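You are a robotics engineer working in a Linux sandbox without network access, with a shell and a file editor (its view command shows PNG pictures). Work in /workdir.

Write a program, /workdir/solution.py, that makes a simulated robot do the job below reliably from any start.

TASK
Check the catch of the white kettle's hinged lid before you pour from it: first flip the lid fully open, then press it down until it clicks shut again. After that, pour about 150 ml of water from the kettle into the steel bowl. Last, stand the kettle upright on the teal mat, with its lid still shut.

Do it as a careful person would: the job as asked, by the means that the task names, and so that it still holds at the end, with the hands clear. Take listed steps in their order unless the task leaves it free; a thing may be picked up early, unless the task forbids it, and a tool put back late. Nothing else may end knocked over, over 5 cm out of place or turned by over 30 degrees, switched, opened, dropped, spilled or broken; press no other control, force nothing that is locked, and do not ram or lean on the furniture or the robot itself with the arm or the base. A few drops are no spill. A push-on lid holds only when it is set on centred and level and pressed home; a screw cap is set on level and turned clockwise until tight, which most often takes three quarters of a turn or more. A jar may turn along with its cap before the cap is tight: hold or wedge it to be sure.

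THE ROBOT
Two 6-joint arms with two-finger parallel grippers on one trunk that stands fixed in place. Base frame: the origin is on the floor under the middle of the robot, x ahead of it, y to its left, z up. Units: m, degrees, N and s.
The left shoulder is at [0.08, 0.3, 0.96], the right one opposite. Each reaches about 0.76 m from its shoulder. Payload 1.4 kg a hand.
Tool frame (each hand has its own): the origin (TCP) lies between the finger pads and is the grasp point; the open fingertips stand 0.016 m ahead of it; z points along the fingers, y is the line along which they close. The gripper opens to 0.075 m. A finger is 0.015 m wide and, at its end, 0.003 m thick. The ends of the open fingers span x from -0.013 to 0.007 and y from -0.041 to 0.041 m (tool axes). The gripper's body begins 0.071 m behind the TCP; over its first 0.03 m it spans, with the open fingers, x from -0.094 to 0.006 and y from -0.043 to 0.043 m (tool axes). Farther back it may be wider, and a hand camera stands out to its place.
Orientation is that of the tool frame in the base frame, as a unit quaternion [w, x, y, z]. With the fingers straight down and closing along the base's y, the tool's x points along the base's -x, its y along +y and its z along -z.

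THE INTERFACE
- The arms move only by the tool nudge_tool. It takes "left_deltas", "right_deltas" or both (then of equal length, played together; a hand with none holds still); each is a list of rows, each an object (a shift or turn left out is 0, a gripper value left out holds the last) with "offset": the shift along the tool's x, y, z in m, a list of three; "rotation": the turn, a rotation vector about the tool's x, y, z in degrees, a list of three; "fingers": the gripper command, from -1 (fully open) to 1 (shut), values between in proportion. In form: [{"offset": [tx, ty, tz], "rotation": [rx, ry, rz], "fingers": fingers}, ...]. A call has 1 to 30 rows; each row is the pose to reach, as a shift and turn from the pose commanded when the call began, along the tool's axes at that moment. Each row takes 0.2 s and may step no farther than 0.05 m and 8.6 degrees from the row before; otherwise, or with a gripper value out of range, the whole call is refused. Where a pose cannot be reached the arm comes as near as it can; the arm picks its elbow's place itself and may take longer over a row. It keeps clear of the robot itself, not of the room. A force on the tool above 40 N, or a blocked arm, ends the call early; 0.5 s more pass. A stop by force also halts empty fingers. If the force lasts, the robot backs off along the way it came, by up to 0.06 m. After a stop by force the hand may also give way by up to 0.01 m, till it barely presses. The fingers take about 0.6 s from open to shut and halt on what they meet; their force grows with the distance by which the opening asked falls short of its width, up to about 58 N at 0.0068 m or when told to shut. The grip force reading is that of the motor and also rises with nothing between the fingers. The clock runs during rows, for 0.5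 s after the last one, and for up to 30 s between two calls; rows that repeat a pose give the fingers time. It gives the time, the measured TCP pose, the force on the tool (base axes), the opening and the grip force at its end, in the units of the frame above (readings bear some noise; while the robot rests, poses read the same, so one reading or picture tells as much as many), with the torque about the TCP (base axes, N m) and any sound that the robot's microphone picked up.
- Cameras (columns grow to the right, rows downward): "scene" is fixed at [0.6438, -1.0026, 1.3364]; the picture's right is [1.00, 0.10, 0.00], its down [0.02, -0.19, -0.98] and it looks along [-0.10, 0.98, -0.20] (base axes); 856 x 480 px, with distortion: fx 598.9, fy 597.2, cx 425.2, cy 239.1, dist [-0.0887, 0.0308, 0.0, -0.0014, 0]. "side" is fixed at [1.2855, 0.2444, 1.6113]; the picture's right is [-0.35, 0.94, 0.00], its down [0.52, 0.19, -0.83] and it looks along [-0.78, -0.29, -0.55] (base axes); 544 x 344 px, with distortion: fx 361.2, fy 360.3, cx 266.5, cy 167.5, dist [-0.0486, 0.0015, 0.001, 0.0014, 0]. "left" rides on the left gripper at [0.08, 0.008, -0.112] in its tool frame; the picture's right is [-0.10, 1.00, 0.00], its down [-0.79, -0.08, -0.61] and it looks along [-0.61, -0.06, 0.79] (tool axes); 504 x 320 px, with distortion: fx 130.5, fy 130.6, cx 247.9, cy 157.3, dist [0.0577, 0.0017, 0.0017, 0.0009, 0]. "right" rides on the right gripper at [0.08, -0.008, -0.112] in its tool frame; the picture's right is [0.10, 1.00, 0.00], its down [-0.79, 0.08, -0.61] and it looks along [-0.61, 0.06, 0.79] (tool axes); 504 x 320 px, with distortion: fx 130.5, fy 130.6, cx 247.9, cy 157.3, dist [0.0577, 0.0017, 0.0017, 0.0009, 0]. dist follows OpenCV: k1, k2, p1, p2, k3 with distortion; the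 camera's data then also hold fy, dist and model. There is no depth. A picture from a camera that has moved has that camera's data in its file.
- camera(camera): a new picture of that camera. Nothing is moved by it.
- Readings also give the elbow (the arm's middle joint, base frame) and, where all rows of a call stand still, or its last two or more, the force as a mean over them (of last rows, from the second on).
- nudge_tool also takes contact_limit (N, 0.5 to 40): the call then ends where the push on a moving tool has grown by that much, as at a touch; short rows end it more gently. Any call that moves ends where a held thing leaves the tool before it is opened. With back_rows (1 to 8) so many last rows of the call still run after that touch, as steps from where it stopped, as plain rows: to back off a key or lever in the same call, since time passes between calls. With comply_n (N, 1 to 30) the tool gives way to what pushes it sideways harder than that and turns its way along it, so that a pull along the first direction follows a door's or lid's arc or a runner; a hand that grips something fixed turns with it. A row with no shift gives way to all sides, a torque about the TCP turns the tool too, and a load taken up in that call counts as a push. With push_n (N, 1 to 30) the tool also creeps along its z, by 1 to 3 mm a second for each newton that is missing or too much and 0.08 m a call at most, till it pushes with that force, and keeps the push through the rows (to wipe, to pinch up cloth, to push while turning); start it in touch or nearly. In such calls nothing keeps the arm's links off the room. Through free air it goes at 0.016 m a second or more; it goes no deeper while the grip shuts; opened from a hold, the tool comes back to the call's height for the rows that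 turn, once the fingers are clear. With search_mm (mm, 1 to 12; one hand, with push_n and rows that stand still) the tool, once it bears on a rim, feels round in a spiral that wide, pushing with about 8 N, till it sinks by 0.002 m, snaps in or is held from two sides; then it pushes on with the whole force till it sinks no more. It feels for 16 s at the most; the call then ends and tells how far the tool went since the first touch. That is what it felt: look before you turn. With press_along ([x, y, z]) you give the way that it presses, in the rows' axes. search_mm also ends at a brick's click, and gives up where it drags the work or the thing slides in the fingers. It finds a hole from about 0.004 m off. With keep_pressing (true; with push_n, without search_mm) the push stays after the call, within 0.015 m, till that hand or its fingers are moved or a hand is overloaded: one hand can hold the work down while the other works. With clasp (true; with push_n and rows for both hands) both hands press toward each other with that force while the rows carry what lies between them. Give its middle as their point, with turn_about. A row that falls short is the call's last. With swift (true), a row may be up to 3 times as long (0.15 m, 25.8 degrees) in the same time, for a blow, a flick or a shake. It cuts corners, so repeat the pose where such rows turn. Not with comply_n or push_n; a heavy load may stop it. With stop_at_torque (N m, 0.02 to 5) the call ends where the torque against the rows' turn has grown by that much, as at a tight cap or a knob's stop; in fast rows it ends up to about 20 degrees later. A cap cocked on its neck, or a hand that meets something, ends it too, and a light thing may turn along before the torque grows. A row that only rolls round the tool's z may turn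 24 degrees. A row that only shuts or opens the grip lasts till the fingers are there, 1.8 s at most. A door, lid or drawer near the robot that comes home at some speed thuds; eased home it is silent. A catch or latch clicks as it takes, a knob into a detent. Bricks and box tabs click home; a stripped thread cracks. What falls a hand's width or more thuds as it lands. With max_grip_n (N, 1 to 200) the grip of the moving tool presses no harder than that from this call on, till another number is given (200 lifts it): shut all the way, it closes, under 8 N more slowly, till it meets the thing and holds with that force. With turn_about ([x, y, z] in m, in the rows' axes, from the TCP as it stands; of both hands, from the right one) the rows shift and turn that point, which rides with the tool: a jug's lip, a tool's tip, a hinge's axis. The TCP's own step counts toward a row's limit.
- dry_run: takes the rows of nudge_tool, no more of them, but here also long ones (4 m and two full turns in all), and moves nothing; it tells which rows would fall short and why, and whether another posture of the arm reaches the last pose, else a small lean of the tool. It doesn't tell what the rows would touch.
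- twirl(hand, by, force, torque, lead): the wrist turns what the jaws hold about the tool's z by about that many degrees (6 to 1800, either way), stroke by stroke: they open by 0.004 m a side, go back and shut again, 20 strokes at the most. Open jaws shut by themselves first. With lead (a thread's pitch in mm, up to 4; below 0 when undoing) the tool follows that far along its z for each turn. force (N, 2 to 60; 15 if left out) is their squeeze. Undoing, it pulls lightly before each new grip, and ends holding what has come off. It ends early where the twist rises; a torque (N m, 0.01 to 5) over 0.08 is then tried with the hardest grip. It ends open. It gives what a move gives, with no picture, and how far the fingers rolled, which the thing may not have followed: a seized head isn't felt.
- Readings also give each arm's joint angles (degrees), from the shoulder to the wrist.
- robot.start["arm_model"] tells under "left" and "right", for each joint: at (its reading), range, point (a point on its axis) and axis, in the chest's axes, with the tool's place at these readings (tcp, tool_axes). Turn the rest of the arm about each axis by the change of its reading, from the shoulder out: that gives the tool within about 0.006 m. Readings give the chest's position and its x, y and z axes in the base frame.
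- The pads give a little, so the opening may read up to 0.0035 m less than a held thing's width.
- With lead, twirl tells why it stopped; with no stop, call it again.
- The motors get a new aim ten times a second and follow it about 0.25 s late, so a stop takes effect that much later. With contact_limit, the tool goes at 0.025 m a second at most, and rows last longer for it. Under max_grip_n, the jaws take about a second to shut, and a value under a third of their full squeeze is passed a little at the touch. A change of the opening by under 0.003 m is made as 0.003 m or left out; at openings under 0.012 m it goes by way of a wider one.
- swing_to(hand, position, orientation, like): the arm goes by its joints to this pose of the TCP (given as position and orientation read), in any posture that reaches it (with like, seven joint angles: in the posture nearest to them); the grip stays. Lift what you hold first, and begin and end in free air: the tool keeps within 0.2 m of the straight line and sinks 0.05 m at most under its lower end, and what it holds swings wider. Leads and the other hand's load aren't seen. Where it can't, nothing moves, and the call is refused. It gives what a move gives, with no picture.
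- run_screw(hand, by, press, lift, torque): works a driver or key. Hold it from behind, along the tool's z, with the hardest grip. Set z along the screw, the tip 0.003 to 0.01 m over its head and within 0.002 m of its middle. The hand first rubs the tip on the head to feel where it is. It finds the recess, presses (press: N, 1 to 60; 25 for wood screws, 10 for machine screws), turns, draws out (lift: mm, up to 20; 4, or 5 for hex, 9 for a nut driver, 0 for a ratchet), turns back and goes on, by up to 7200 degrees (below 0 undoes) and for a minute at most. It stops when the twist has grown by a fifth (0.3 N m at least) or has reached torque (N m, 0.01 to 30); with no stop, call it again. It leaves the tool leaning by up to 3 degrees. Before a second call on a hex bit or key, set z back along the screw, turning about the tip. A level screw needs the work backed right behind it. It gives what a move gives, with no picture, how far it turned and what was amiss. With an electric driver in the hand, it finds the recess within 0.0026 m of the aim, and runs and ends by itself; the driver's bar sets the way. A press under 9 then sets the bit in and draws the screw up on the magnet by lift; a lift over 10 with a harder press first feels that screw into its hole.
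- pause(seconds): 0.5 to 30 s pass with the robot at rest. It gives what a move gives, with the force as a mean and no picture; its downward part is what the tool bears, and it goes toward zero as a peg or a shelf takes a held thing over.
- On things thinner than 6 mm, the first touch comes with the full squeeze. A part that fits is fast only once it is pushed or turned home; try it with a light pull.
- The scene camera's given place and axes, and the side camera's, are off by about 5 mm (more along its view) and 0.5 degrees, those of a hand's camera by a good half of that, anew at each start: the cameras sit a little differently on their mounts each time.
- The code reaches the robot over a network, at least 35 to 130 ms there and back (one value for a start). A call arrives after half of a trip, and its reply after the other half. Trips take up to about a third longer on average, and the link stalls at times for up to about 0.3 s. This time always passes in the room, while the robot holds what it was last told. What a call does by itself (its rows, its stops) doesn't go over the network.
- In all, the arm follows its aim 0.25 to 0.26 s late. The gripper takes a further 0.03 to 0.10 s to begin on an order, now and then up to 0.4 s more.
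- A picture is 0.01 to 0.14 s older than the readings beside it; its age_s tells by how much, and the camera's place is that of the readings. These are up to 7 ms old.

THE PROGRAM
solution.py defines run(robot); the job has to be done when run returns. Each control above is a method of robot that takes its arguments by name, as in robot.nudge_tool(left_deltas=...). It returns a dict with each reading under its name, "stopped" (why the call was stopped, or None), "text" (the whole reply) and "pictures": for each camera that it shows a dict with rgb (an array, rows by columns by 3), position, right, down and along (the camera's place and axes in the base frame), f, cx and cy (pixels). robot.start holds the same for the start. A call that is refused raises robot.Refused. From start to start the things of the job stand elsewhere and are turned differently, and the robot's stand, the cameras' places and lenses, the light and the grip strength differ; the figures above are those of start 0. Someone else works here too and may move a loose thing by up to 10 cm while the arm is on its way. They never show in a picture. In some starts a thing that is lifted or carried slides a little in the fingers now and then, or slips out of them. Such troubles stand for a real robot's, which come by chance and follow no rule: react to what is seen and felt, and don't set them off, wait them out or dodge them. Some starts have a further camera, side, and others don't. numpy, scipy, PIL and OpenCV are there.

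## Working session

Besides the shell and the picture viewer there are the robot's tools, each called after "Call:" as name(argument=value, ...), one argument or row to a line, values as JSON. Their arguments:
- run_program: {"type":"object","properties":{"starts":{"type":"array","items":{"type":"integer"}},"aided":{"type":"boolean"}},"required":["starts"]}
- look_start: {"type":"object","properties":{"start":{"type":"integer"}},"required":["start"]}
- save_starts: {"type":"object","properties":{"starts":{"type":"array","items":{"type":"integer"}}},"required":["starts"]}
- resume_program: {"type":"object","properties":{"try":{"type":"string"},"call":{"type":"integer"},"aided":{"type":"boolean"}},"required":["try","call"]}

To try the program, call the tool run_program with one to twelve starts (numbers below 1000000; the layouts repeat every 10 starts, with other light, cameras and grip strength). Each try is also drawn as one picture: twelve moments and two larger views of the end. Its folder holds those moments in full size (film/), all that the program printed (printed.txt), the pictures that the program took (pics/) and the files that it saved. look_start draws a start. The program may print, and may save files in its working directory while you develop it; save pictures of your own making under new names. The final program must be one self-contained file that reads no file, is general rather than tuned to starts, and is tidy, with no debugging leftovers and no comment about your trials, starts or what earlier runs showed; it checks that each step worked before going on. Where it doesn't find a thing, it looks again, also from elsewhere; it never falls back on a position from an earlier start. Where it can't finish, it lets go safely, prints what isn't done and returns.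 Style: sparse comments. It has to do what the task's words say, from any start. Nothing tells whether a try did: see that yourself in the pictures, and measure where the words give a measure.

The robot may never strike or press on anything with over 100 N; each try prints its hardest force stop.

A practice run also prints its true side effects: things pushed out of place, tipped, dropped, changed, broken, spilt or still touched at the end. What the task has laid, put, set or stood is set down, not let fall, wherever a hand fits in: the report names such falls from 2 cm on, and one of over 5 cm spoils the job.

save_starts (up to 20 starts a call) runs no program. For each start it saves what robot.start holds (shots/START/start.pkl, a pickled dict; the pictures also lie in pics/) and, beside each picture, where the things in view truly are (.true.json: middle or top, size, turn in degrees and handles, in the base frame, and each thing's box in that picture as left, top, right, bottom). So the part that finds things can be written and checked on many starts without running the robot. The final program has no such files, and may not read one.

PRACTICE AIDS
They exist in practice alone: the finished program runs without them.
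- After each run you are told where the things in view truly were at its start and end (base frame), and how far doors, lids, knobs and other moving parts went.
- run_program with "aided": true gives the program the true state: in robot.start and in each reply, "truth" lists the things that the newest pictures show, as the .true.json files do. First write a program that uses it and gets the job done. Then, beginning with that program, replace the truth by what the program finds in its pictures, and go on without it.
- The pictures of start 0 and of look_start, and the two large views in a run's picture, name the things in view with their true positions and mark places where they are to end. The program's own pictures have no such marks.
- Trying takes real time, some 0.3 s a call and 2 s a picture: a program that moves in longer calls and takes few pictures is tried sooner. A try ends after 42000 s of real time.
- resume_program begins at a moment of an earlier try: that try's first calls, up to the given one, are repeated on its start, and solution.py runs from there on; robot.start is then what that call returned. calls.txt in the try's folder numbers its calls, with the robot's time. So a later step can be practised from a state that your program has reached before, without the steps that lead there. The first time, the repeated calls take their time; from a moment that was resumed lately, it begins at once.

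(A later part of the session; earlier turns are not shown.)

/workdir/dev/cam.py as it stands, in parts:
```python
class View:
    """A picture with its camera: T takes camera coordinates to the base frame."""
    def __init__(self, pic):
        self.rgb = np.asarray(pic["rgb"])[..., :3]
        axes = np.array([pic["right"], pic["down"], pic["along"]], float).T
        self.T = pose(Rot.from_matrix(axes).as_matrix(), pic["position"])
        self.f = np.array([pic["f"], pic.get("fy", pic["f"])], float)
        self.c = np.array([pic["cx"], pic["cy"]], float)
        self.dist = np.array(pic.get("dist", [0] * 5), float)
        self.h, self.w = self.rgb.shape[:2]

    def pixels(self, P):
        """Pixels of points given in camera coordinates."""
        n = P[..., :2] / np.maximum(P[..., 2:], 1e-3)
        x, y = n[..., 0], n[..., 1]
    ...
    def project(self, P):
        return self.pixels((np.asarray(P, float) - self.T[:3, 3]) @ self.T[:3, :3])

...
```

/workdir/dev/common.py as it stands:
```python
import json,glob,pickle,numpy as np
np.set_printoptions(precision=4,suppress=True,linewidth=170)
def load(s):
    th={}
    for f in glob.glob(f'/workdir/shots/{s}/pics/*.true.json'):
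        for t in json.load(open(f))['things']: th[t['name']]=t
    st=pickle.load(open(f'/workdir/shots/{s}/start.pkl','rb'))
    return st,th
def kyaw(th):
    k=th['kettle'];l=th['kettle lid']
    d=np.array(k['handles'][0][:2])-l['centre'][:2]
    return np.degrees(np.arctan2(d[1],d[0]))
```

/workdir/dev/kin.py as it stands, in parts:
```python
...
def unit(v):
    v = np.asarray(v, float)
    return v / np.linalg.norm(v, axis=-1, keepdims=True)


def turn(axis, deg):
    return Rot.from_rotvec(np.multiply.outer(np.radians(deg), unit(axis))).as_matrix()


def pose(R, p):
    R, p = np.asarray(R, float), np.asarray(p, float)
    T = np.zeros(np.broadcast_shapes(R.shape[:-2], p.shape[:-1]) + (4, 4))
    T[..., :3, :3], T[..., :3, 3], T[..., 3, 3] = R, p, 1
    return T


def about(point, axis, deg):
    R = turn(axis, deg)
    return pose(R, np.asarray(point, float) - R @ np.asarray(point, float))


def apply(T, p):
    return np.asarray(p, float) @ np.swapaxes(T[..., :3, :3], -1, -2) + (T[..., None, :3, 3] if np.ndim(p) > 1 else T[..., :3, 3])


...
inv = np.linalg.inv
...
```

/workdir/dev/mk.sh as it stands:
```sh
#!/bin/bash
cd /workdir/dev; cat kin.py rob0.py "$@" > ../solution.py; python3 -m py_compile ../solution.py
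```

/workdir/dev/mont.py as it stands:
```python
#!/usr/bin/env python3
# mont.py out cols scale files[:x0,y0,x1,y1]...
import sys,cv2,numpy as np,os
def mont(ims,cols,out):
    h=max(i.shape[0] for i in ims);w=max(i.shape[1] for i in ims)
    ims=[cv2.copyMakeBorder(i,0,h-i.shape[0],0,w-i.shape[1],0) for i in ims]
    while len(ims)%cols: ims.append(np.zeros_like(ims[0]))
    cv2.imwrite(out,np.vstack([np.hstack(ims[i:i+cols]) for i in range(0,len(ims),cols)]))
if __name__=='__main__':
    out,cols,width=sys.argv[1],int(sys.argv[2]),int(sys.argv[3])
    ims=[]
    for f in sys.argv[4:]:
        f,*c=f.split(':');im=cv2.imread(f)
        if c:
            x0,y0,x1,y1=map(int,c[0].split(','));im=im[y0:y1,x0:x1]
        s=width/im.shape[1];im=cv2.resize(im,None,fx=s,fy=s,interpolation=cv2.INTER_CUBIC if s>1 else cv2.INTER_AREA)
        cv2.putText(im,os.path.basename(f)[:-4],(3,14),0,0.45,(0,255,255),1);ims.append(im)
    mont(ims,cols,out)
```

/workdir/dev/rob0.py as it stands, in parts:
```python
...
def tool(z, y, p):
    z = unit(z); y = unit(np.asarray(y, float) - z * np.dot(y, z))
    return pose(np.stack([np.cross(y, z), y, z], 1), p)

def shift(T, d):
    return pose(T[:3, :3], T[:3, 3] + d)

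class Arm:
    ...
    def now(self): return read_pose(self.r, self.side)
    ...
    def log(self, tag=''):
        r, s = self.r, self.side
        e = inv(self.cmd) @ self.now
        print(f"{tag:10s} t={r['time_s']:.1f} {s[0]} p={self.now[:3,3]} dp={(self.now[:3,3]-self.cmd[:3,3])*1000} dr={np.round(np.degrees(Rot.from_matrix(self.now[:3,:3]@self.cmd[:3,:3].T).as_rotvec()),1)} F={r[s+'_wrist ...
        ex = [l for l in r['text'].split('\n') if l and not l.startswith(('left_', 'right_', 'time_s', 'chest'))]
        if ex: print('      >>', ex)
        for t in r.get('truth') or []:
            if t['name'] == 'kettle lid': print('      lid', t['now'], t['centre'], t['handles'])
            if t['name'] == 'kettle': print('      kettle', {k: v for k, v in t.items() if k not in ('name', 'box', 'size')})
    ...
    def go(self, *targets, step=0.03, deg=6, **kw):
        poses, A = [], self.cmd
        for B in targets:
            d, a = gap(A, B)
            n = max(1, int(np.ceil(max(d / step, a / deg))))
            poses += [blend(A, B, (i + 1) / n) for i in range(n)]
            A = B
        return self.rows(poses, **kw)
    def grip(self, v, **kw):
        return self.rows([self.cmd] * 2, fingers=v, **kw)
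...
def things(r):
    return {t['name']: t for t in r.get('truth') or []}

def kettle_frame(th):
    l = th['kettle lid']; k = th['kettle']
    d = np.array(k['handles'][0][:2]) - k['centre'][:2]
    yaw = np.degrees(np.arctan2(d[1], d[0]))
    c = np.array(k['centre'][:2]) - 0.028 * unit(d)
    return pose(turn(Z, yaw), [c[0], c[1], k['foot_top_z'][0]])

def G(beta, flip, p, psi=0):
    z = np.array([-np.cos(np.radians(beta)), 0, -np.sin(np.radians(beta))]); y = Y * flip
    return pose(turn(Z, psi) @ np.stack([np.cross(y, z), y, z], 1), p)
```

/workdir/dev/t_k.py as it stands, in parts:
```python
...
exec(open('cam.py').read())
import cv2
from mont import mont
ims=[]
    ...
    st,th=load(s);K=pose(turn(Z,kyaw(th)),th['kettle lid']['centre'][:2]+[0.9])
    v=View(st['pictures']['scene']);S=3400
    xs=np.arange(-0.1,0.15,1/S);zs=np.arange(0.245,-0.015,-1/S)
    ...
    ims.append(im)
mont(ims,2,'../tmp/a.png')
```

View /workdir/tmp/a.png

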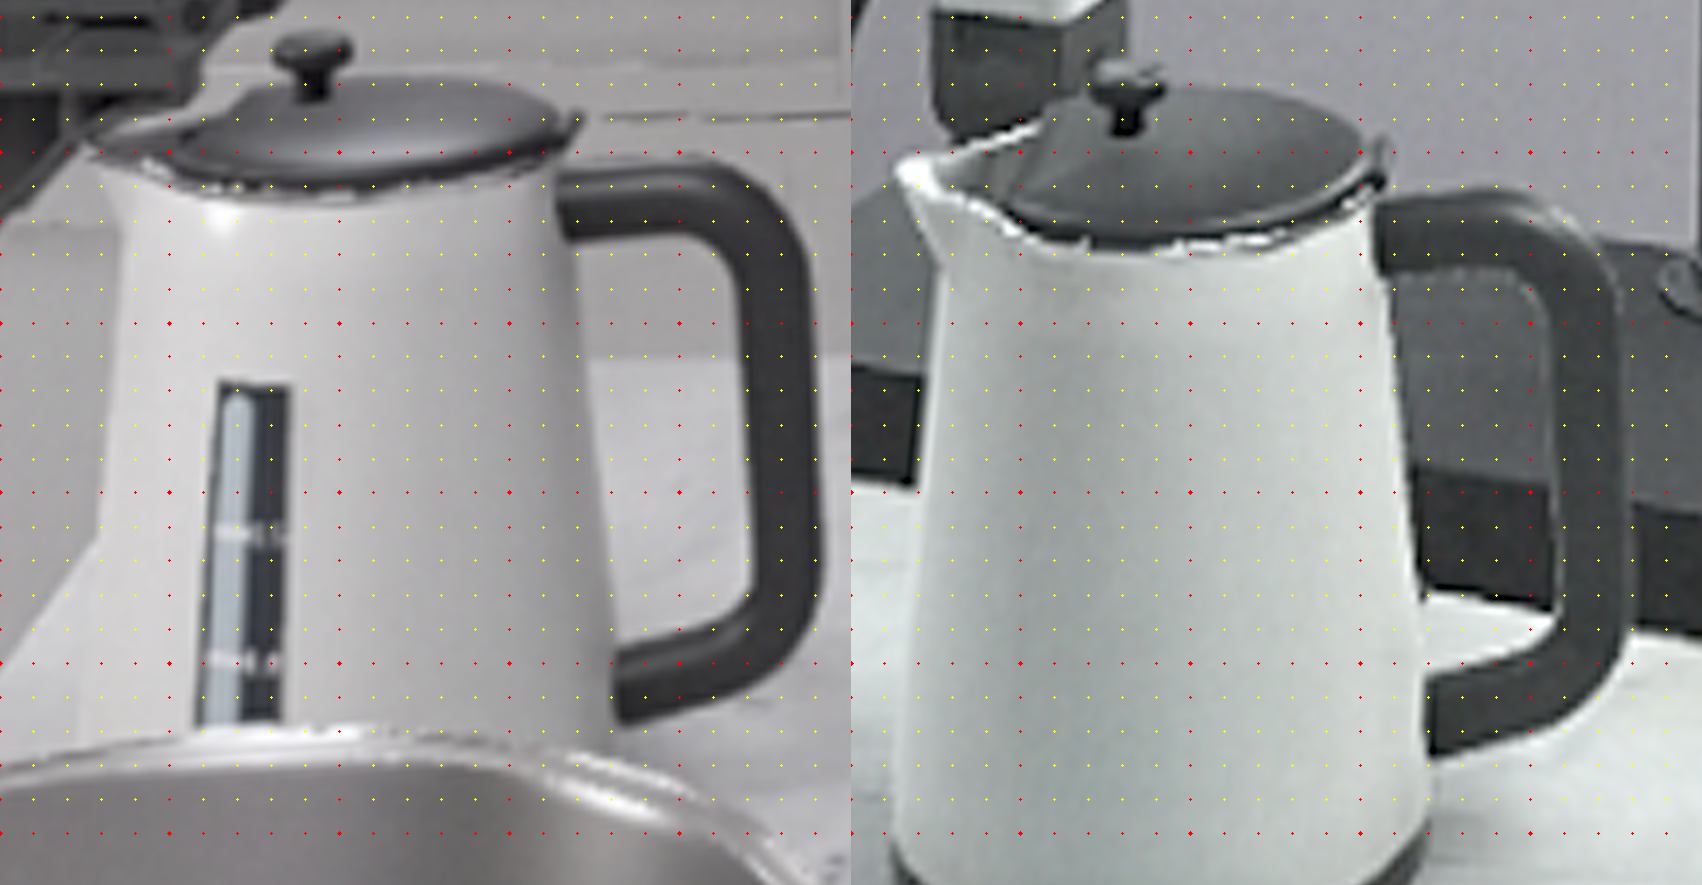

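```bash
cd /workdir/dev; cat > fit.py <<'EOF'
import cv2


def sample(image, uv):
    uv = np.asarray(uv, np.float32)
    flat = uv.reshape(-1, 2)
    pad = np.zeros((-len(flat) % 1024, 2), np.float32)
    grid = np.concatenate([flat, pad]).reshape(-1, 1024, 2)
    out = cv2.remap(image, grid, None, cv2.INTER_LINEAR, borderMode=cv2.BORDER_REPLICATE)
    return out.reshape((-1,) + image.shape[2:])[:len(flat)].reshape(uv.shape[:-1] + image.shape[2:])


def edges(points, outward, polarity):
    """Outline samples as rows: point, direction across the edge, +1 if brighter that way, 0 if unknown."""
    points = np.asarray(points, float).reshape(-1, 3)
    outward = np.broadcast_to(outward, points.shape)
    return np.column_stack([points, unit(outward), np.full(len(points), polarity)])


def radial(deg):
    a = np.radians(deg)
    return np.stack([np.cos(a), np.sin(a), np.zeros_like(a)], -1)


def limb(profile, eye, polarity, centre=(0, 0, 0)):
    """Silhouette of a body of revolution about z, from its (radius, height) profile."""
    r, z = np.asarray(profile, float).T
    eye = eye - centre
    nr, nz = unit(np.column_stack([np.gradient(z), -np.gradient(r)])).T
    cos = (nr * r + nz * (z - eye[2])) / (nr * np.hypot(eye[0], eye[1]) + 1e-9)
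    ok = np.abs(cos) < 1
    out = []
    for s in (1, -1):
        e = radial(np.degrees(np.arctan2(eye[1], eye[0]) + s * np.arccos(cos[ok])))
        out.append(edges(e * r[ok, None] + np.outer(z[ok], Z) + centre, e * nr[ok, None] + np.outer(nz[ok], Z), polarity))
    return np.concatenate(out)


def tube(line, radius, eye, polarity):
    t = unit(np.gradient(line, axis=0))
    v = eye - line
    across = v - t * np.sum(v * t, 1, keepdims=True)
    d = np.linalg.norm(across, axis=1, keepdims=True)
    ok = d[:, 0] > 0.45 * np.linalg.norm(v, axis=1)
    n0, k = unit(np.cross(t, v)), np.minimum(radius / d, 0.9)
    sides = [s * np.sqrt(1 - k * k) * n0 + k * across / d for s in (1, -1)]
    return np.concatenate([edges((line + radius * n)[ok], n[ok], polarity) for n in sides])


def moved(T, E):
    return np.column_stack([apply(T, E[:, :3]), E[:, 3:6] @ T[:3, :3].T, E[:, 6]])


def match(view, T, E, reach):
    """Looks across each outline sample for the picture's edge: pixel, normal, offset, strength."""
    P, D = apply(T, E[:, :3]), E[:, 3:6] @ T[:3, :3].T
    uv = view.project(P)
    n = unit(view.project(P + 1e-4 * D) - uv + 1e-12)
    s = np.arange(-reach - 1.5, reach + 1.51, 0.5)
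    along = n[:, ::-1] * [1, -1]
    grid = uv[:, None, None] + s[:, None, None] * n[:, None, None] + np.array([-1, 0, 1])[:, None] * along[:, None, None]
    line = sample(view.gray, grid).mean(2)
    g = line[:, 4:] - line[:, :-4]
    g = np.where(E[:, 6:] == 0, np.abs(g), g * E[:, 6:])
    s = s[2:-2]
    peak = (g[:, 1:-1] >= g[:, 2:]) & (g[:, 1:-1] > g[:, :-2])
    k = np.argmax(np.where(peak, np.minimum(g[:, 1:-1], 0.2) * np.exp(-0.7 * (s[1:-1] / reach) ** 2), -1), 1) + 1
    i = np.arange(len(k))
    a, b, c = g[i, k - 1], g[i, k], g[i, k + 1]
    offset = s[k] + 0.25 * np.clip((a - c) / (a - 2 * b + c - 1e-9), -1, 1)
    strength = np.clip((b - 0.015) / 0.07, 0, 1) * peak[i, k - 1]
    return uv, n, offset, strength


def seen(view, T, E):
    P = apply(inv(view.T) @ T, E[:, :3])
    uv = view.pixels(P)
    ok = (P[:, 2] > 0.02) & np.all((uv > 3) & (uv < [view.w - 4, view.h - 4]), 1)
    if view.mask is not None:
        ok &= sample(view.mask, uv) == 0
    return E[ok]


def fit(views, outline, T0, sigma, reaches=(8, 6, 4, 3, 2, 2), start=None, centre=(0, 0, 0)):
    """Refines a thing's pose against edges. sigma: prior spread of shift (m) and turn (deg) in its own axes.
    Returns the pose, the share of the outline that is confirmed, and the number of samples in view."""
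    sigma = np.array(sigma, float) * [1, 1, 1, np.pi / 180, np.pi / 180, np.pi / 180] + 1e-7
    C = pose(np.eye(3), centre)
    at = lambda x: T0 @ C @ pose(Rot.from_rotvec(x[3:]).as_matrix(), x[:3]) @ inv(C)
    x = np.zeros(6)
    if start is not None:
        D = inv(T0 @ C) @ start @ C
        x = np.concatenate([D[:3, 3], Rot.from_matrix(D[:3, :3]).as_rotvec()])
    for reach in reaches:
        T = at(x)
        J, r, w = [], [], []
        for view in views:
            E = seen(view, T, outline(apply(inv(T), view.T[:3, 3])))
            if len(E):
                uv, n, offset, strength = match(view, T, E, reach)
                J.append(np.stack([np.sum((view.project(apply(at(x + d), E[:, :3])) - uv) * n, 1) / 1e-5 for d in np.eye(6) * 1e-5], 1))
                r.append(offset)
                w.append(strength)
        if not J:
            return T, 0.0, 0
        J, r, w = np.concatenate(J), np.concatenate(r), np.concatenate(w)
        dx = np.zeros(6)
        for scale in np.array([0.8, 0.5, 0.3, 0.3]) * reach:
            W = 0.3 * w / (1 + ((r - J @ dx) / scale) ** 2) ** 2
            dx = np.linalg.solve((J.T * W) @ J + np.diag(sigma ** -2.0), (J.T * W) @ r - x / sigma ** 2)
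        x = x + dx
    return at(x), float(np.mean(w * np.exp(-0.5 * ((r - J @ dx) / 0.7) ** 2))), len(r)
EOF
python3 - <<'EOF'
s=open('/workdir/dev/cam.py').read()
s=s.replace("""        self.h, self.w = self.rgb.shape[:2]
""","""        self.h, self.w = self.rgb.shape[:2]
        gray = cv2.GaussianBlur(self.rgb.astype(np.float32).mean(2), (0, 0), 0.6)
        self.gray = gray / np.float32(np.percentile(gray, 90))
        self.mask = None
""")
open('/workdir/dev/cam.py','w').write("import cv2\n"+s)
EOF
cat > kmodel.py <<'EOF'
PAR = dict(r0=0.078, r1=0.072, r2=0.063, zf=0.012, rf=0.077, zr=0.193, rr=0.062, rl=0.058, zl=0.200, dome=0.012,
           hr=0.0105, h0z=0.178, h1x=0.120, h1z=0.183, h2x=0.128, h2z=0.050, h3z=0.037, c1=0.025, c2=0.025,
           kx=-0.016, kr=0.0115, kz=0.223, kh=0.005, tip=0.082, tipz=0.195, g0=-130., g1=-112., gz0=0.035, gz1=0.148)

def handle_line(p):
    A, B, C, D = [np.array([x, 0, z]) for x, z in [(0.063, p['h0z']), (p['h1x'], p['h1z']), (p['h2x'], p['h2z']), (0.076, p['h3z'])]]
    def corner(A, B, C, c):
        t = np.linspace(0, 1, 6)[:, None]
        a, b = B + c * unit(A - B), B + c * unit(C - B)
        return (1 - t) ** 2 * a + 2 * t * (1 - t) * B + t * t * b
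    u, v = corner(A, B, C, p['c1']), corner(B, C, D, p['c2'])
    return np.concatenate([np.linspace(A, u[0], 6)[1:-1], u, np.linspace(u[-1], v[0], 14)[1:-1], v, np.linspace(v[-1], D, 5)[1:-1]])

def body_r(p, z):
    t = (z - 0.02) / 0.16
    return p['r0'] * (1 - t) * (1 - 2 * t) + 4 * p['r1'] * t * (1 - t) + p['r2'] * t * (2 * t - 1)

def hidden(p, P, eye, line):
    Q = P[:, None] + unit(eye - P)[:, None] * np.r_[0.006:0.2:0.006][:, None]
    r, z = np.hypot(Q[..., 0], Q[..., 1]), Q[..., 2]
    body = (z > 0.001) & (z < 0.197 + 0.012 * (1 - (r / 0.058) ** 2)) & (r < np.interp(z, [0.02, 0.1, 0.18], [p['r0'], p['r1'], p['r2']]) - 0.0015)
    d = unit(eye - P)
    v = line[None] - P[:, None]
    t = np.sum(v * d[:, None], 2)
    bar = (t > 0.012) & (np.sum(v * v, 2) - t * t < 0.0115 ** 2)
    return body.any(1) | bar.any(1)

def kettle_all(p, eye):
    line = handle_line(p)
    a = np.arange(0, 360, 6.)
    e = radial(a)
    z = np.linspace(0.025, 0.165, 18)
    parts = [limb(np.column_stack([body_r(p, z), z]), eye, 0)]
    def ring(r, z, pol, sel=slice(None), up=False):
        P = e * r + z * Z
        t = np.cross(Z, e); n = unit(np.cross(t, eye - P))
        n *= np.sign(np.sum(n * (Z if up else (e - Z)), 1, keepdims=True) + 1e-9)
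        return edges(P[sel], n[sel], pol)
    parts.append(ring(p['rf'], 0, 1))
    parts.append(ring(p['r0'], p['zf'], 1, up=True))
    parts.append(ring(p['rr'], p['zr'], -1, np.abs(a - 180) > 35, up=True))
    parts.append(tube(line, p['hr'], eye, 1))
    t = np.radians(np.linspace(-80, 85, 12))
    parts.append(limb(np.column_stack([p['kr'] * np.cos(t) ** 0.6, p['kz'] + p['kh'] * np.sin(t)]), eye, 1, np.array([p['kx'], 0, 0])))
    r = np.linspace(1, 0.1, 30)
    parts.append(limb(np.column_stack([p['rl'] * r, p['zl'] + p['dome'] * (1 - r * r)]), eye, 1))
    P = e * p['rl'] + p['zl'] * Z
    n = unit(np.cross(np.cross(Z, e), eye - P)); n *= np.sign(np.sum(n * (e + Z), 1, keepdims=True))
    far = (np.sum((eye - P) * e, 1) < 0) & (np.abs(a - 180) > 45) & (np.sum((eye - P) * (0.42 * e + Z), 1) > 0)
    parts.append(edges(P[far], n[far], 1))
    z = np.linspace(p['gz0'] + 0.005, p['gz1'] - 0.005, 10)
    for g, s in ((p['g0'], -1), (p['g1'], 1)):
        E = edges(radial(g + 0 * z) * (body_r(p, z)[:, None] + 0.0005) + np.outer(z, Z), s * np.cross(Z, radial(g)), 1)
        parts.append(E if unit(eye - E[5, :3]) @ radial(g) > 0.35 else E[:0])
    ids = np.concatenate([np.full(len(x), i) for i, x in enumerate(parts)])
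    return np.concatenate(parts), ids, line

def kettle_outline(eye, p=PAR):
    E, ids, line = kettle_all(p, eye)
    return E[~hidden(p, E[:, :3], eye, line)]
EOF
cat > dv.py <<'EOF'
from kin import *
from common import *
for f in('cam.py','fit.py','kmodel.py'): exec(open('/workdir/dev/'+f).read())
from mont import mont
def overlay(v,T,outline,size=420,half=None,centre=(0.02,0,0.11),label=''):
    c=v.project(apply(T,centre));half=half or int(0.17*v.f[0]/np.linalg.norm(apply(T,centre)-v.T[:3,3]))
    x0,y0=int(c[0]-half),int(c[1]-half);S=size/(2*half)
    M=np.array([[S,0,-x0*S],[0,S,-y0*S]],float)
    im=cv2.warpAffine(v.rgb[...,::-1],M,(size,size),flags=cv2.INTER_CUBIC);im=((im/255.)**0.8*255).astype('uint8')
    E=seen(v,T,outline(apply(inv(T),v.T[:3,3])))
    if len(E):
        uv,n,o,w=match(v,T,E,2)
        for u,oo,ww in zip(uv,o,w):
            cv2.circle(im,tuple(np.round((u-[x0,y0])*S).astype(int)),1,(0,255,0) if ww>0.3 and abs(oo)<0.8 else (0,0,255),-1)
    cv2.putText(im,label,(3,14),0,0.45,(0,255,255),1)
    return im
def trueK(th): return pose(turn(Z,kyaw(th)),th['kettle lid']['centre'][:2]+[0.9])
ALL=[0,1,2,3,4,5,6,7,8,9,10,11,13,14,15,16,17,18,19]
EOF
cat > t_ba.py <<'EOF'
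from dv import *
from scipy.optimize import least_squares
data=[]
for s in ALL:
    st,th=load(s);K=trueK(th)
    for c in('scene','side'):
        v=View(st['pictures'][c]);data.append([s,c,v,K,K])
SG=[0.008,0.008,0.008,0.6,0.6,0.8]
for it in range(5):
    sc=[]
    for d in data:
        s,c,v,K,T=d
        d[4],q,n=fit([v],kettle_outline,K,SG,start=T,reaches=(8,6,4,3,2,2) if it<2 else (3,2,2),centre=(0,0,0.1));sc.append(q)
    print(it,np.round(np.mean(sc),3))
    keys=[k for k in PAR if k not in('tip','tipz','gz0','gz1')]
    JJ=[];rr=[];ww=[]
    for d,q in zip(data,sc):
        if q<0.25: continue
        s,c,v,K,T=d;eye=apply(inv(T),v.T[:3,3])
        E,ids,line=kettle_all(PAR,eye);ok=~hidden(PAR,E[:,:3],eye,line)
        uv,n,o,w=match(v,T,E,3);w=w*ok*np.all((uv>3)&(uv<[v.w-4,v.h-4]),1)
        J=[]
        for k in keys:
            p=dict(PAR);h=1e-7 if k[0]!='g' else 1e-4;p[k]+=h
            E2=kettle_all(p,eye)[0]
            J.append(np.sum((v.project(apply(T,E2[:,:3]))-uv)*n,1)/h if len(E2)==len(E) else 0*o)
        J=np.array(J).T
        Jp=np.stack([np.sum((v.project(apply(T@pose(Rot.from_rotvec(x[3:]).as_matrix(),x[:3]),E[:,:3]))-uv)*n,1)/1e-5 for x in np.eye(6)*1e-5],1)
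        W=w/(1+(o/0.8)**2)**2
        H=(Jp.T*W)@Jp+np.diag((np.array(SG)*[1,1,1,.0175,.0175,.0175])**-2.)*3
        Pm=np.diag(W)-(Jp*W[:,None])@np.linalg.solve(H,(Jp.T*W))
        JJ.append(J.T@Pm@J);rr.append(J.T@Pm@o)
    reg=np.diag([1/(0.001 if k[0]!='g' else 1)**2 for k in keys])*1.0
    for k in('zl','kx'): reg[keys.index(k),keys.index(k)]*=1e3
    dx=np.linalg.solve(sum(JJ)+reg,sum(rr))
    for k,x in zip(keys,dx): PAR[k]+=x
print({k:round(float(x),4) for k,x in PAR.items()})
err=np.array([(inv(d[3])@d[4])[:3,3] for d in data]);print(err.mean(0),err.std(0))
mont([overlay(d[2],d[4],kettle_outline,label=f'{d[0]} {d[1]} {q:.2f}') for d,q in zip(data,sc) if (d[0],d[1]) in [(0,'scene'),(1,'side'),(2,'scene'),(4,'side'),(5,'scene'),(11,'scene'),(14,'scene'),(15,'scene')]],4,'../tmp/a.png')
EOF
time python3 t_ba.py
```

```text
0 0.508
1 0.591
2 0.63
3 0.647
4 0.653
{'r0': 0.0778, 'r1': 0.0706, 'r2': 0.061, 'zf': 0.0137, 'rf': 0.079, 'zr': 0.1929, 'rr': 0.0584, 'rl': 0.0579, 'zl': 0.2, 'dome': 0.0107, 'hr': 0.0108, 'h0z': 0.1768, 'h1x': 0.1199, 'h1z': 0.1796, 'h2x': 0.1289, 'h2z': 0.0495, 'h3z': 0.034, 'c1': 0.029, 'c2': 0.0269, 'kx': -0.016, 'kr': 0.0117, 'kz': 0.22, 'kh': 0.005, 'tip': 0.082, 'tipz': 0.195, 'g0': -129.826, 'g1': -108.6731, 'gz0': 0.035, 'gz1': 0.148}
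[-0.0028 -0.0015  0.0025] [0.0047 0.0049 0.0049]
real	0m10.125s
user	0m16.256s
sys	0m0.251s
```

View /workdir/tmp/a.png

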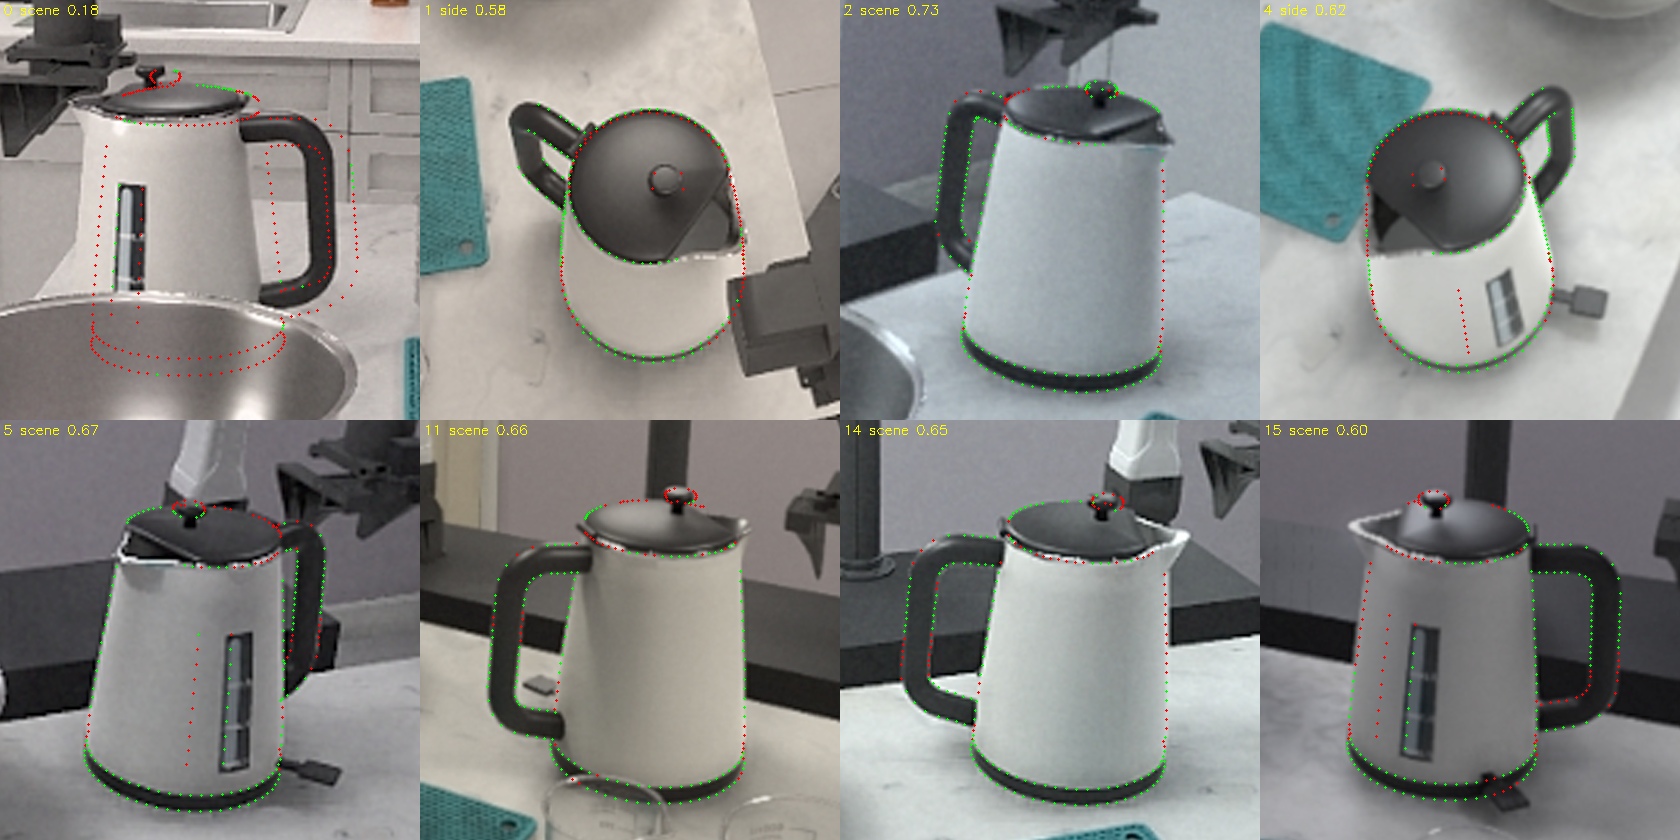

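```bash
cd /workdir/dev; python3 - <<'EOF'
import re
s=open('kmodel.py').read()
i=s.index('def handle_line')
s="PAR = {'r0': 0.0778, 'r1': 0.0706, 'r2': 0.061, 'zf': 0.0137, 'rf': 0.079, 'zr': 0.1929, 'rr': 0.0584, 'rl': 0.0579, 'zl': 0.2, 'dome': 0.0107, 'hr': 0.0108, 'h0z': 0.1768, 'h1x': 0.1199, 'h1z': 0.1796, 'h2x': 0.1289, 'h2z': 0.0495, 'h3z': 0.034, 'c1': 0.029, 'c2': 0.0269, 'kx': -0.016, 'kr': 0.0117, 'kz': 0.221, 'kh': 0.005, 'tip': 0.082, 'tipz': 0.195, 'g0': -113., 'g1': -95., 'gz0': 0.035, 'gz1': 0.148}\n\n"+s[i:]
open('kmodel.py','w').write(s)
EOF
python3 t_ba.py | tail -3
cat > grip0.py <<'EOF'
def hand_view(pic, tool, opening):
    v = View(pic)
    v.mask = np.zeros((v.h, v.w), np.uint8)
    blocks = [[(x, y, z) for x in (-0.095, 0.008) for y in (-0.05, 0.05) for z in (-0.1, -0.06)] + [(x, y, -0.16) for x in (-0.07, -0.01) for y in (-0.03, 0.03)]]
    for s in (1, -1):
        blocks.append([(x, s * (opening / 2 + y), z) for x, y, z in [(0.003, 0, 0.017), (-0.011, 0, 0.017), (0.003, 0.004, 0.017), (-0.011, 0.004, 0.017),
                      (0.008, 0, -0.07), (0.008, 0.032, -0.07), (-0.095, 0, -0.06), (-0.095, 0.025, -0.06)]])
    for b in blocks:
        cv2.fillConvexPoly(v.mask, cv2.convexHull(v.project(apply(tool, b)).round().astype(np.int32)), 255)
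    v.mask = cv2.dilate(v.mask, np.ones((9, 9), np.uint8))
    return v
EOF
cat > servo0.py <<'EOF'
SHOTS = []
def snap(robot, name, tag=''):
    r = robot.camera(camera=name)
    return r
def look(arm, K, first=False, tag='', outline=None):
    r = snap(arm.robot, arm.side)
    pic = r['pictures'][arm.side]
    v = hand_view(pic, arm.now, arm.r[arm.side + '_finger_gap'])
    outline = outline or kettle_outline
    res = []
    for i in range(12 if first else 1):
        d = np.random.RandomState(i).randn(3) * 0.012 * (i > 0)
        res.append(fit([v], outline, K, [0.015, 0.015, 0.015, 3, 3, 4], start=shift(K, d), reaches=(12, 8, 6, 4, 3, 2, 2) if first else (6, 4, 3, 2, 2), centre=(0.05, 0, 0.15)))
    T, q, n = max(res, key=lambda x: x[1])
    SHOTS.append(dict(tag=tag, pic=pic, tool=arm.now, gap=arm.r[arm.side + '_finger_gap'], K=T, truth=r.get('truth'), q=arm.q()))
    pickle.dump(SHOTS, open('shots.pkl', 'wb'))
    rel = inv(T) @ arm.now
    print('   look', tag, round(q, 2), n, 'K', T[:3, 3], 'up', T[:3, 2], 'tool in K', rel[:3, 3], 'z', rel[:3, 2])
    return T
def settle(arm, T, tol=0.0015, n=4, **kw):
    arm.go(T, **kw)
    for i in range(n):
        d = T[:3, 3] - arm.now[:3, 3]
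        if np.linalg.norm(d) < tol: break
        arm.go(shift(arm.cmd, d * 0.8), **kw)
def lid_T(a):
    return about([0.058, 0, 0.199], Y, a)
EOF
cat > e3.py <<'EOF'
def run(robot):
    K = kettle_frame(things(robot.start))
    L = Arm(robot, 'left')
    L.go(tool([0.7,0,-0.7], Y, [0.27,0.45,1.15]), K @ G(45, -1, [0.08, 0, 0.30])); L.log('pre')
    K = look(L, K, True)
    settle(L, K @ G(45, -1, [0.0, 0, 0.265])); K = look(L, K)
    L.grip(-0.2)
    settle(L, K @ G(45, -1, [-0.004, 0, 0.245])); K = look(L, K)
    settle(L, K @ G(45, -1, [-0.006, 0, 0.230])); K = look(L, K); L.log('at knob')
    L.grip(1, max_grip_n=30); L.log('gripped'); look(L, K); snap(robot, 'scene')
    C0 = inv(K) @ L.cmd
    for a in (4, 8, 12, 16, 22, 30, 45, 60, 72, 82, 88):
        p = apply(lid_T(a), [-0.016, 0, 0.218])
        T = K @ pose(np.eye(3), p) @ pose(turn(Y, a * 0.4), [0, 0, 0]) @ pose(np.eye(3), [0.016, 0, -0.218]) @ C0
        L.go(T, step=0.01); snap_ = snap(robot, 'scene'); L.r['truth'] = snap_['truth']; L.log(f'a={a}')
    look(L, K)
    L.grip(-0.3); L.r['truth'] = snap(robot, 'scene')['truth']; L.log('released')
    L.go(shift(L.cmd, -0.06 * L.cmd[:3, 2])); L.r['truth'] = snap(robot, 'scene')['truth']; L.log('back'); look(L, K)
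EOF
./mk.sh cam.py fit.py kmodel.py grip0.py servo0.py e3.py
```

```text
4 0.676
{'r0': 0.0776, 'r1': 0.0703, 'r2': 0.0606, 'zf': 0.0134, 'rf': 0.0792, 'zr': 0.193, 'rr': 0.0583, 'rl': 0.0579, 'zl': 0.2, 'dome': 0.0104, 'hr': 0.0108, 'h0z': 0.1764, 'h1x': 0.12, 'h1z': 0.18, 'h2x': 0.1288, 'h2z': 0.0489, 'h3z': 0.034, 'c1': 0.0312, 'c2': 0.0279, 'kx': -0.016, 'kr': 0.0117, 'kz': 0.2194, 'kh': 0.0049, 'tip': 0.082, 'tipz': 0.195, 'g0': -113.1054, 'g1': -92.4801, 'gz0': 0.035, 'gz1': 0.148}
[-0.0032 -0.0015  0.0028] [0.0051 0.005  0.0049]
```

Call:
run_program(
  starts=[2],
  aided=true,
)

```text
start 2: the program ran to its end; ended at 33 s after 50 calls; force stops 0; side effects: none; picture: runs/004_start2/film.png
truly, at the start (base frame, m): kettle lid middle [0.484, 0.241, 1.099], turned to -0.0 degrees (shut 0.0, open 82.0); kettle middle [0.456, 0.24, 0.998], turned -177.0 degrees; steel mixing bowl middle [0.546, -0.155, 0.962], turned -142.0 degrees; silicone mat middle [0.713, 0.143, 0.903], turned 102.0 degrees; silicone spatula middle [0.468, -0.481, 0.906], turned -90.0 degrees; cream jar lid middle [0.665, -0.5, 0.949], turned -80.0 degrees; cream jar middle [0.665, -0.5, 0.926], turned -80.0 degrees; cream jar lid middle [0.645, -0.625, 0.949], turned -60.0 degrees
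truly, at the end (base frame, m): kettle lid middle [0.489, 0.24, 1.099], turned to -0.0 degrees (shut 0.0, open 82.0); kettle middle [0.461, 0.239, 0.998], turned -177.0 degrees; steel mixing bowl middle [0.546, -0.155, 0.962], turned -142.0 degrees; silicone mat middle [0.713, 0.143, 0.903], turned 102.0 degrees; silicone spatula middle [0.468, -0.481, 0.906], turned -90.0 degrees; cream jar lid middle [0.665, -0.5, 0.949], turned -80.0 degrees; cream jar middle [0.665, -0.5, 0.926], turned -80.0 degrees; cream jar lid middle [0.645, -0.625, 0.949], turned -60.0 degrees; medium glass beaker middle [0.701, 0.321, 0.947], turned -102.0 degrees
truly, parts that move: kettle lid turns from 0 (shut) to 82 (open) degrees: -0 at the start, -0 to 0.1 on the way, -0 at the end
oot_top_z': [0.9, 1.096], 'handles': [[0.368, 0.234, 1.013]]}
a=72       t=28.1 l p=[0.4161 0.2402 1.1919] dp=[ 0.8682 -0.5347 -0.2977] dr=[-0.4  0.6 -0.3] F=[2.2, 0.5, 3.2] M=[-0.05, 0.06, -0.07] gap=0.0 gf=18.6 stop=None
      >> ["left joints allow a turn about the tool's z of: [130.0, -110.0]"]
      lid -0.0 [0.489, 0.24, 1.099] [[0.505, 0.241, 1.122]]
      kettle {'centre': [0.461, 0.239, 0.998], 'yaw': -177.0, 'tilt': 0, 'foot_top_z': [0.9, 1.096], 'handles': [[0.368, 0.234, 1.013]]}
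a=82       t=29.1 l p=[0.4028 0.2388 1.1899] dp=[ 1.4048 -0.7635 -0.3908] dr=[-0.3  0.5 -0.2] F=[3.0, -0.1, 4.0] M=[0.03, 0.11, -0.05] gap=0.0 gf=19.0 stop=None
      >> ["left joints allow a turn about the tool's z of: [120.0, -110.0]"]
      lid -0.0 [0.489, 0.24, 1.099] [[0.505, 0.241, 1.122]]
      kettle {'centre': [0.461, 0.239, 0.998], 'yaw': -177.0, 'tilt': 0, 'foot_top_z': [0.9, 1.096], 'handles': [[0.368, 0.234, 1.013]]}
a=88       t=29.9 l p=[0.3949 0.2387 1.1874] dp=[ 1.6385 -0.106  -0.6214] dr=[-0.3  0.4 -0. ] F=[2.4, 0.0, 4.2] M=[-0.01, 0.12, 0.0] gap=0.0 gf=19.0 stop=None
      >> ["left joints allow a turn about the tool's z of: [120.0, -110.0]"]
      lid -0.0 [0.489, 0.24, 1.099] [[0.505, 0.241, 1.122]]
      kettle {'centre': [0.461, 0.239, 0.998], 'yaw': -177.0, 'tilt': 0, 'foot_top_z': [0.9, 1.096], 'handles': [[0.368, 0.234, 1.013]]}
   look  0.5 118 K [0.4939 0.2284 0.9118] up [-0.0118  0.0566  0.9983] tool in K [0.0958 0.0047 0.2769] z [-0.984  -0.0669 -0.1651]
released   t=31.4 l p=[0.3948 0.2396 1.1877] dp=[ 1.5385  0.794  -0.3214] dr=[-0.2  0.2  0. ] F=[1.3, -0.3, 0.5] M=[0.02, 0.03, 0.01] gap=0.049 gf=0.1 stop=None
      >> ["left joints allow a turn about the tool's z of: [120.0, -110.0]"]
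      lid -0.0 [0.489, 0.24, 1.099] [[0.505, 0.241, 1.122]]
      kettle {'centre': [0.461, 0.239, 0.998], 'yaw': -177.0, 'tilt': 0, 'foot_top_z': [0.9, 1.096], 'handles': [[0.368, 0.234, 1.013]]}
back       t=32.6 l p=[0.336  0.233  1.2012] dp=[ 1.9162 -1.8229  4.1159] dr=[-0.4 -0.4 -0.2] F=[3.1, 1.6, 2.0] M=[0.01, -0.1, -0.09] gap=0.049 gf=0.1 stop=None
      >> ["left joints allow a turn about the tool's z of: [130.0, -110.0]"]
      lid -0.0 [0.489, 0.24, 1.099] [[0.505, 0.241, 1.122]]
      kettle {'centre': [0.461, 0.239, 0.998], 'yaw': -177.0, 'tilt': 0, 'foot_top_z': [0.9, 1.096], 'handles': [[0.368, 0.234, 1.013]]}
   look  0.76 118 K [0.4928 0.2166 0.9137] up [-0.0242  0.0796  0.9965] tool in K [0.1496 0.0108 0.2916] z [-0.9813 -0.1018 -0.1632]
```

```bash
cd /workdir/dev; sed -i "s/if l and not l.startswith(('left_', 'right_', 'time_s', 'chest'))/if l and not l.startswith(('left_', 'right_', 'time_s', 'chest', 'left joints', 'right joints'))/" rob0.py
grep -v "joints allow" ../runs/004_start2/printed.txt | grep -v "kettle {" | head -24 | cut -c1-200
cat > showshots.py <<'EOF'
from dv import *
import sys
exec(open('grip0.py').read())
S=pickle.load(open(glob.glob(f'/workdir/runs/{sys.argv[1]}*/shots.pkl')[0],'rb'))
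idx=[int(i) for i in sys.argv[2:]] or range(len(S))
ims=[]
for i in idx:
    s=S[i];v=hand_view(s['pic'],s['tool'],s['gap'])
    c=v.project(apply(s['tool'],[0,0,0]))
    im=overlay(v,s['K'],kettle_outline,size=420,half=90,centre=apply(inv(s['K'])@s['tool'],[0.04,0,0]),label=str(i)+s['tag'])
    ims.append(im)
mont(ims,4,'../tmp/a.png')
EOF
python3 showshots.py 004
```

```text
pre        t=4.0 l p=[0.4018 0.237  1.1994] dp=[-2.247  -0.7892 -0.6   ] dr=[-0.1 -0.3 -0.4] F=[-3.8, 2.9, -7.3] M=[-0.03, -0.08, -0.07] gap=0.075 gf=0.1 stop=None
      lid -0.0 [0.484, 0.241, 1.099] [[0.5, 0.243, 1.122]]
   look  0.82 113 K [0.4912 0.227  0.9108] up [-0.0067  0.0623  0.998 ] tool in K [0.0878 0.0022 0.2893] z [-0.7084 -0.0213 -0.7055]
   look  0.75 67 K [0.4947 0.2313 0.9095] up [-0.027   0.0534  0.9982] tool in K [-0.0027  0.0025  0.2633] z [-0.6882  0.0207 -0.7252]
   look  0.72 74 K [0.4937 0.2297 0.9095] up [-0.0237  0.0589  0.998 ] tool in K [-0.0041 -0.0002  0.2459] z [-0.7044 -0.01   -0.7097]
   look  0.68 88 K [0.4932 0.2316 0.9093] up [-0.0218  0.0583  0.9981] tool in K [-0.0067  0.0012  0.2311] z [-0.7024 -0.0051 -0.7117]
at knob    t=16.0 l p=[0.4949 0.2444 1.1402] dp=[ 2.8013  0.6688 -4.1334] dr=[0.1 0.5 0.2] F=[-5.5, 0.6, -6.9] M=[0.0, -0.11, 0.04] gap=0.045 gf=0.1 stop=None
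      lid -0.0 [0.484, 0.241, 1.099] [[0.5, 0.243, 1.122]]
gripped    t=17.9 l p=[0.4945 0.242  1.1432] dp=[ 2.4013 -1.7312 -1.1334] dr=[-0.3  0.2 -0.2] F=[0.5, 0.3, 0.1] M=[-0.02, 0.08, 0.03] gap=0.0224 gf=26.4 stop=None
      lid 0.0 [0.484, 0.241, 1.099] [[0.5, 0.243, 1.122]]
   look  0.63 73 K [0.4933 0.232  0.9093] up [-0.0217  0.0603  0.9979] tool in K [-0.0059  0.0046  0.234 ] z [-0.7054  0.0093 -0.7088]
a=4        t=18.8 l p=[0.4938 0.2409 1.1435] dp=[ 3.7826 -2.9561 -5.5605] dr=[-0.5  0.9 -0.4] F=[7.2, -0.2, 5.2] M=[-0.04, 0.1, -0.07] gap=0.0224 gf=26.6 stop=None
      lid 0.0 [0.484, 0.241, 1.099] [[0.5, 0.243, 1.122]]
a=8        t=19.6 l p=[0.4931 0.2411 1.1441] dp=[ 5.5034 -2.8469 -9.5512] dr=[-0.5  1.6 -0.4] F=[8.2, -1.2, 2.9] M=[-0.04, 0.06, -0.02] gap=0.0224 gf=26.9 stop=None
      lid 0.0 [0.484, 0.242, 1.099] [[0.5, 0.243, 1.122]]
a=12       t=20.4 l p=[0.4892 0.2413 1.1455] dp=[  4.3537  -2.7028 -12.5816] dr=[-0.6  2.3 -0.4] F=[2.3, -0.1, -0.9] M=[-0.07, -0.05, 0.01] gap=0.0224 gf=26.6 stop=None
      lid 0.0 [0.48, 0.242, 1.1] [[0.496, 0.244, 1.124]]
a=16       t=21.2 l p=[0.4838 0.2419 1.1476] dp=[  2.022   -2.1235 -14.7287] dr=[-0.3  2.8 -0.3] F=[9.9, -1.2, 4.7] M=[-0.08, 0.13, -0.09] gap=0.0224 gf=26.0 stop=None
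      lid 0.0 [0.476, 0.243, 1.101] [[0.491, 0.244, 1.126]]
a=22       t=22.6 l p=[0.476  0.2428 1.15  ] dp=[ -0.6087  -1.1877 -18.307 ] dr=[-0.1  3.6 -0.2] F=[4.0, -1.0, -0.9] M=[-0.02, 0.02, 0.01] gap=0.022 gf=29.4 stop=None
      lid 0.1 [0.469, 0.244, 1.103] [[0.484, 0.245, 1.128]]
a=30       t=23.7 l p=[0.4657 0.2434 1.1531] dp=[ -3.0389  -0.4148 -22.3365] dr=[-0.1  4.7 -0.1] F=[4.2, -0.5, -2.9] M=[-0.11, -0.05, 0.03] gap=0.022 gf=29.3 stop=None
      lid 0.1 [0.461, 0.245, 1.105] [[0.474, 0.246, 1.131]]
a=45       t=25.9 l p=[0.4497 0.2439 1.1814] dp=[0. 0. 0.] dr=[0. 0. 0.] F=[-1.0, -0.6, -0.1] M=[0.02, 0.02, 0.02] gap=0.0 gf=18.7 stop=stopped in row 3 (left hand): the held thing left the tool; the 
```

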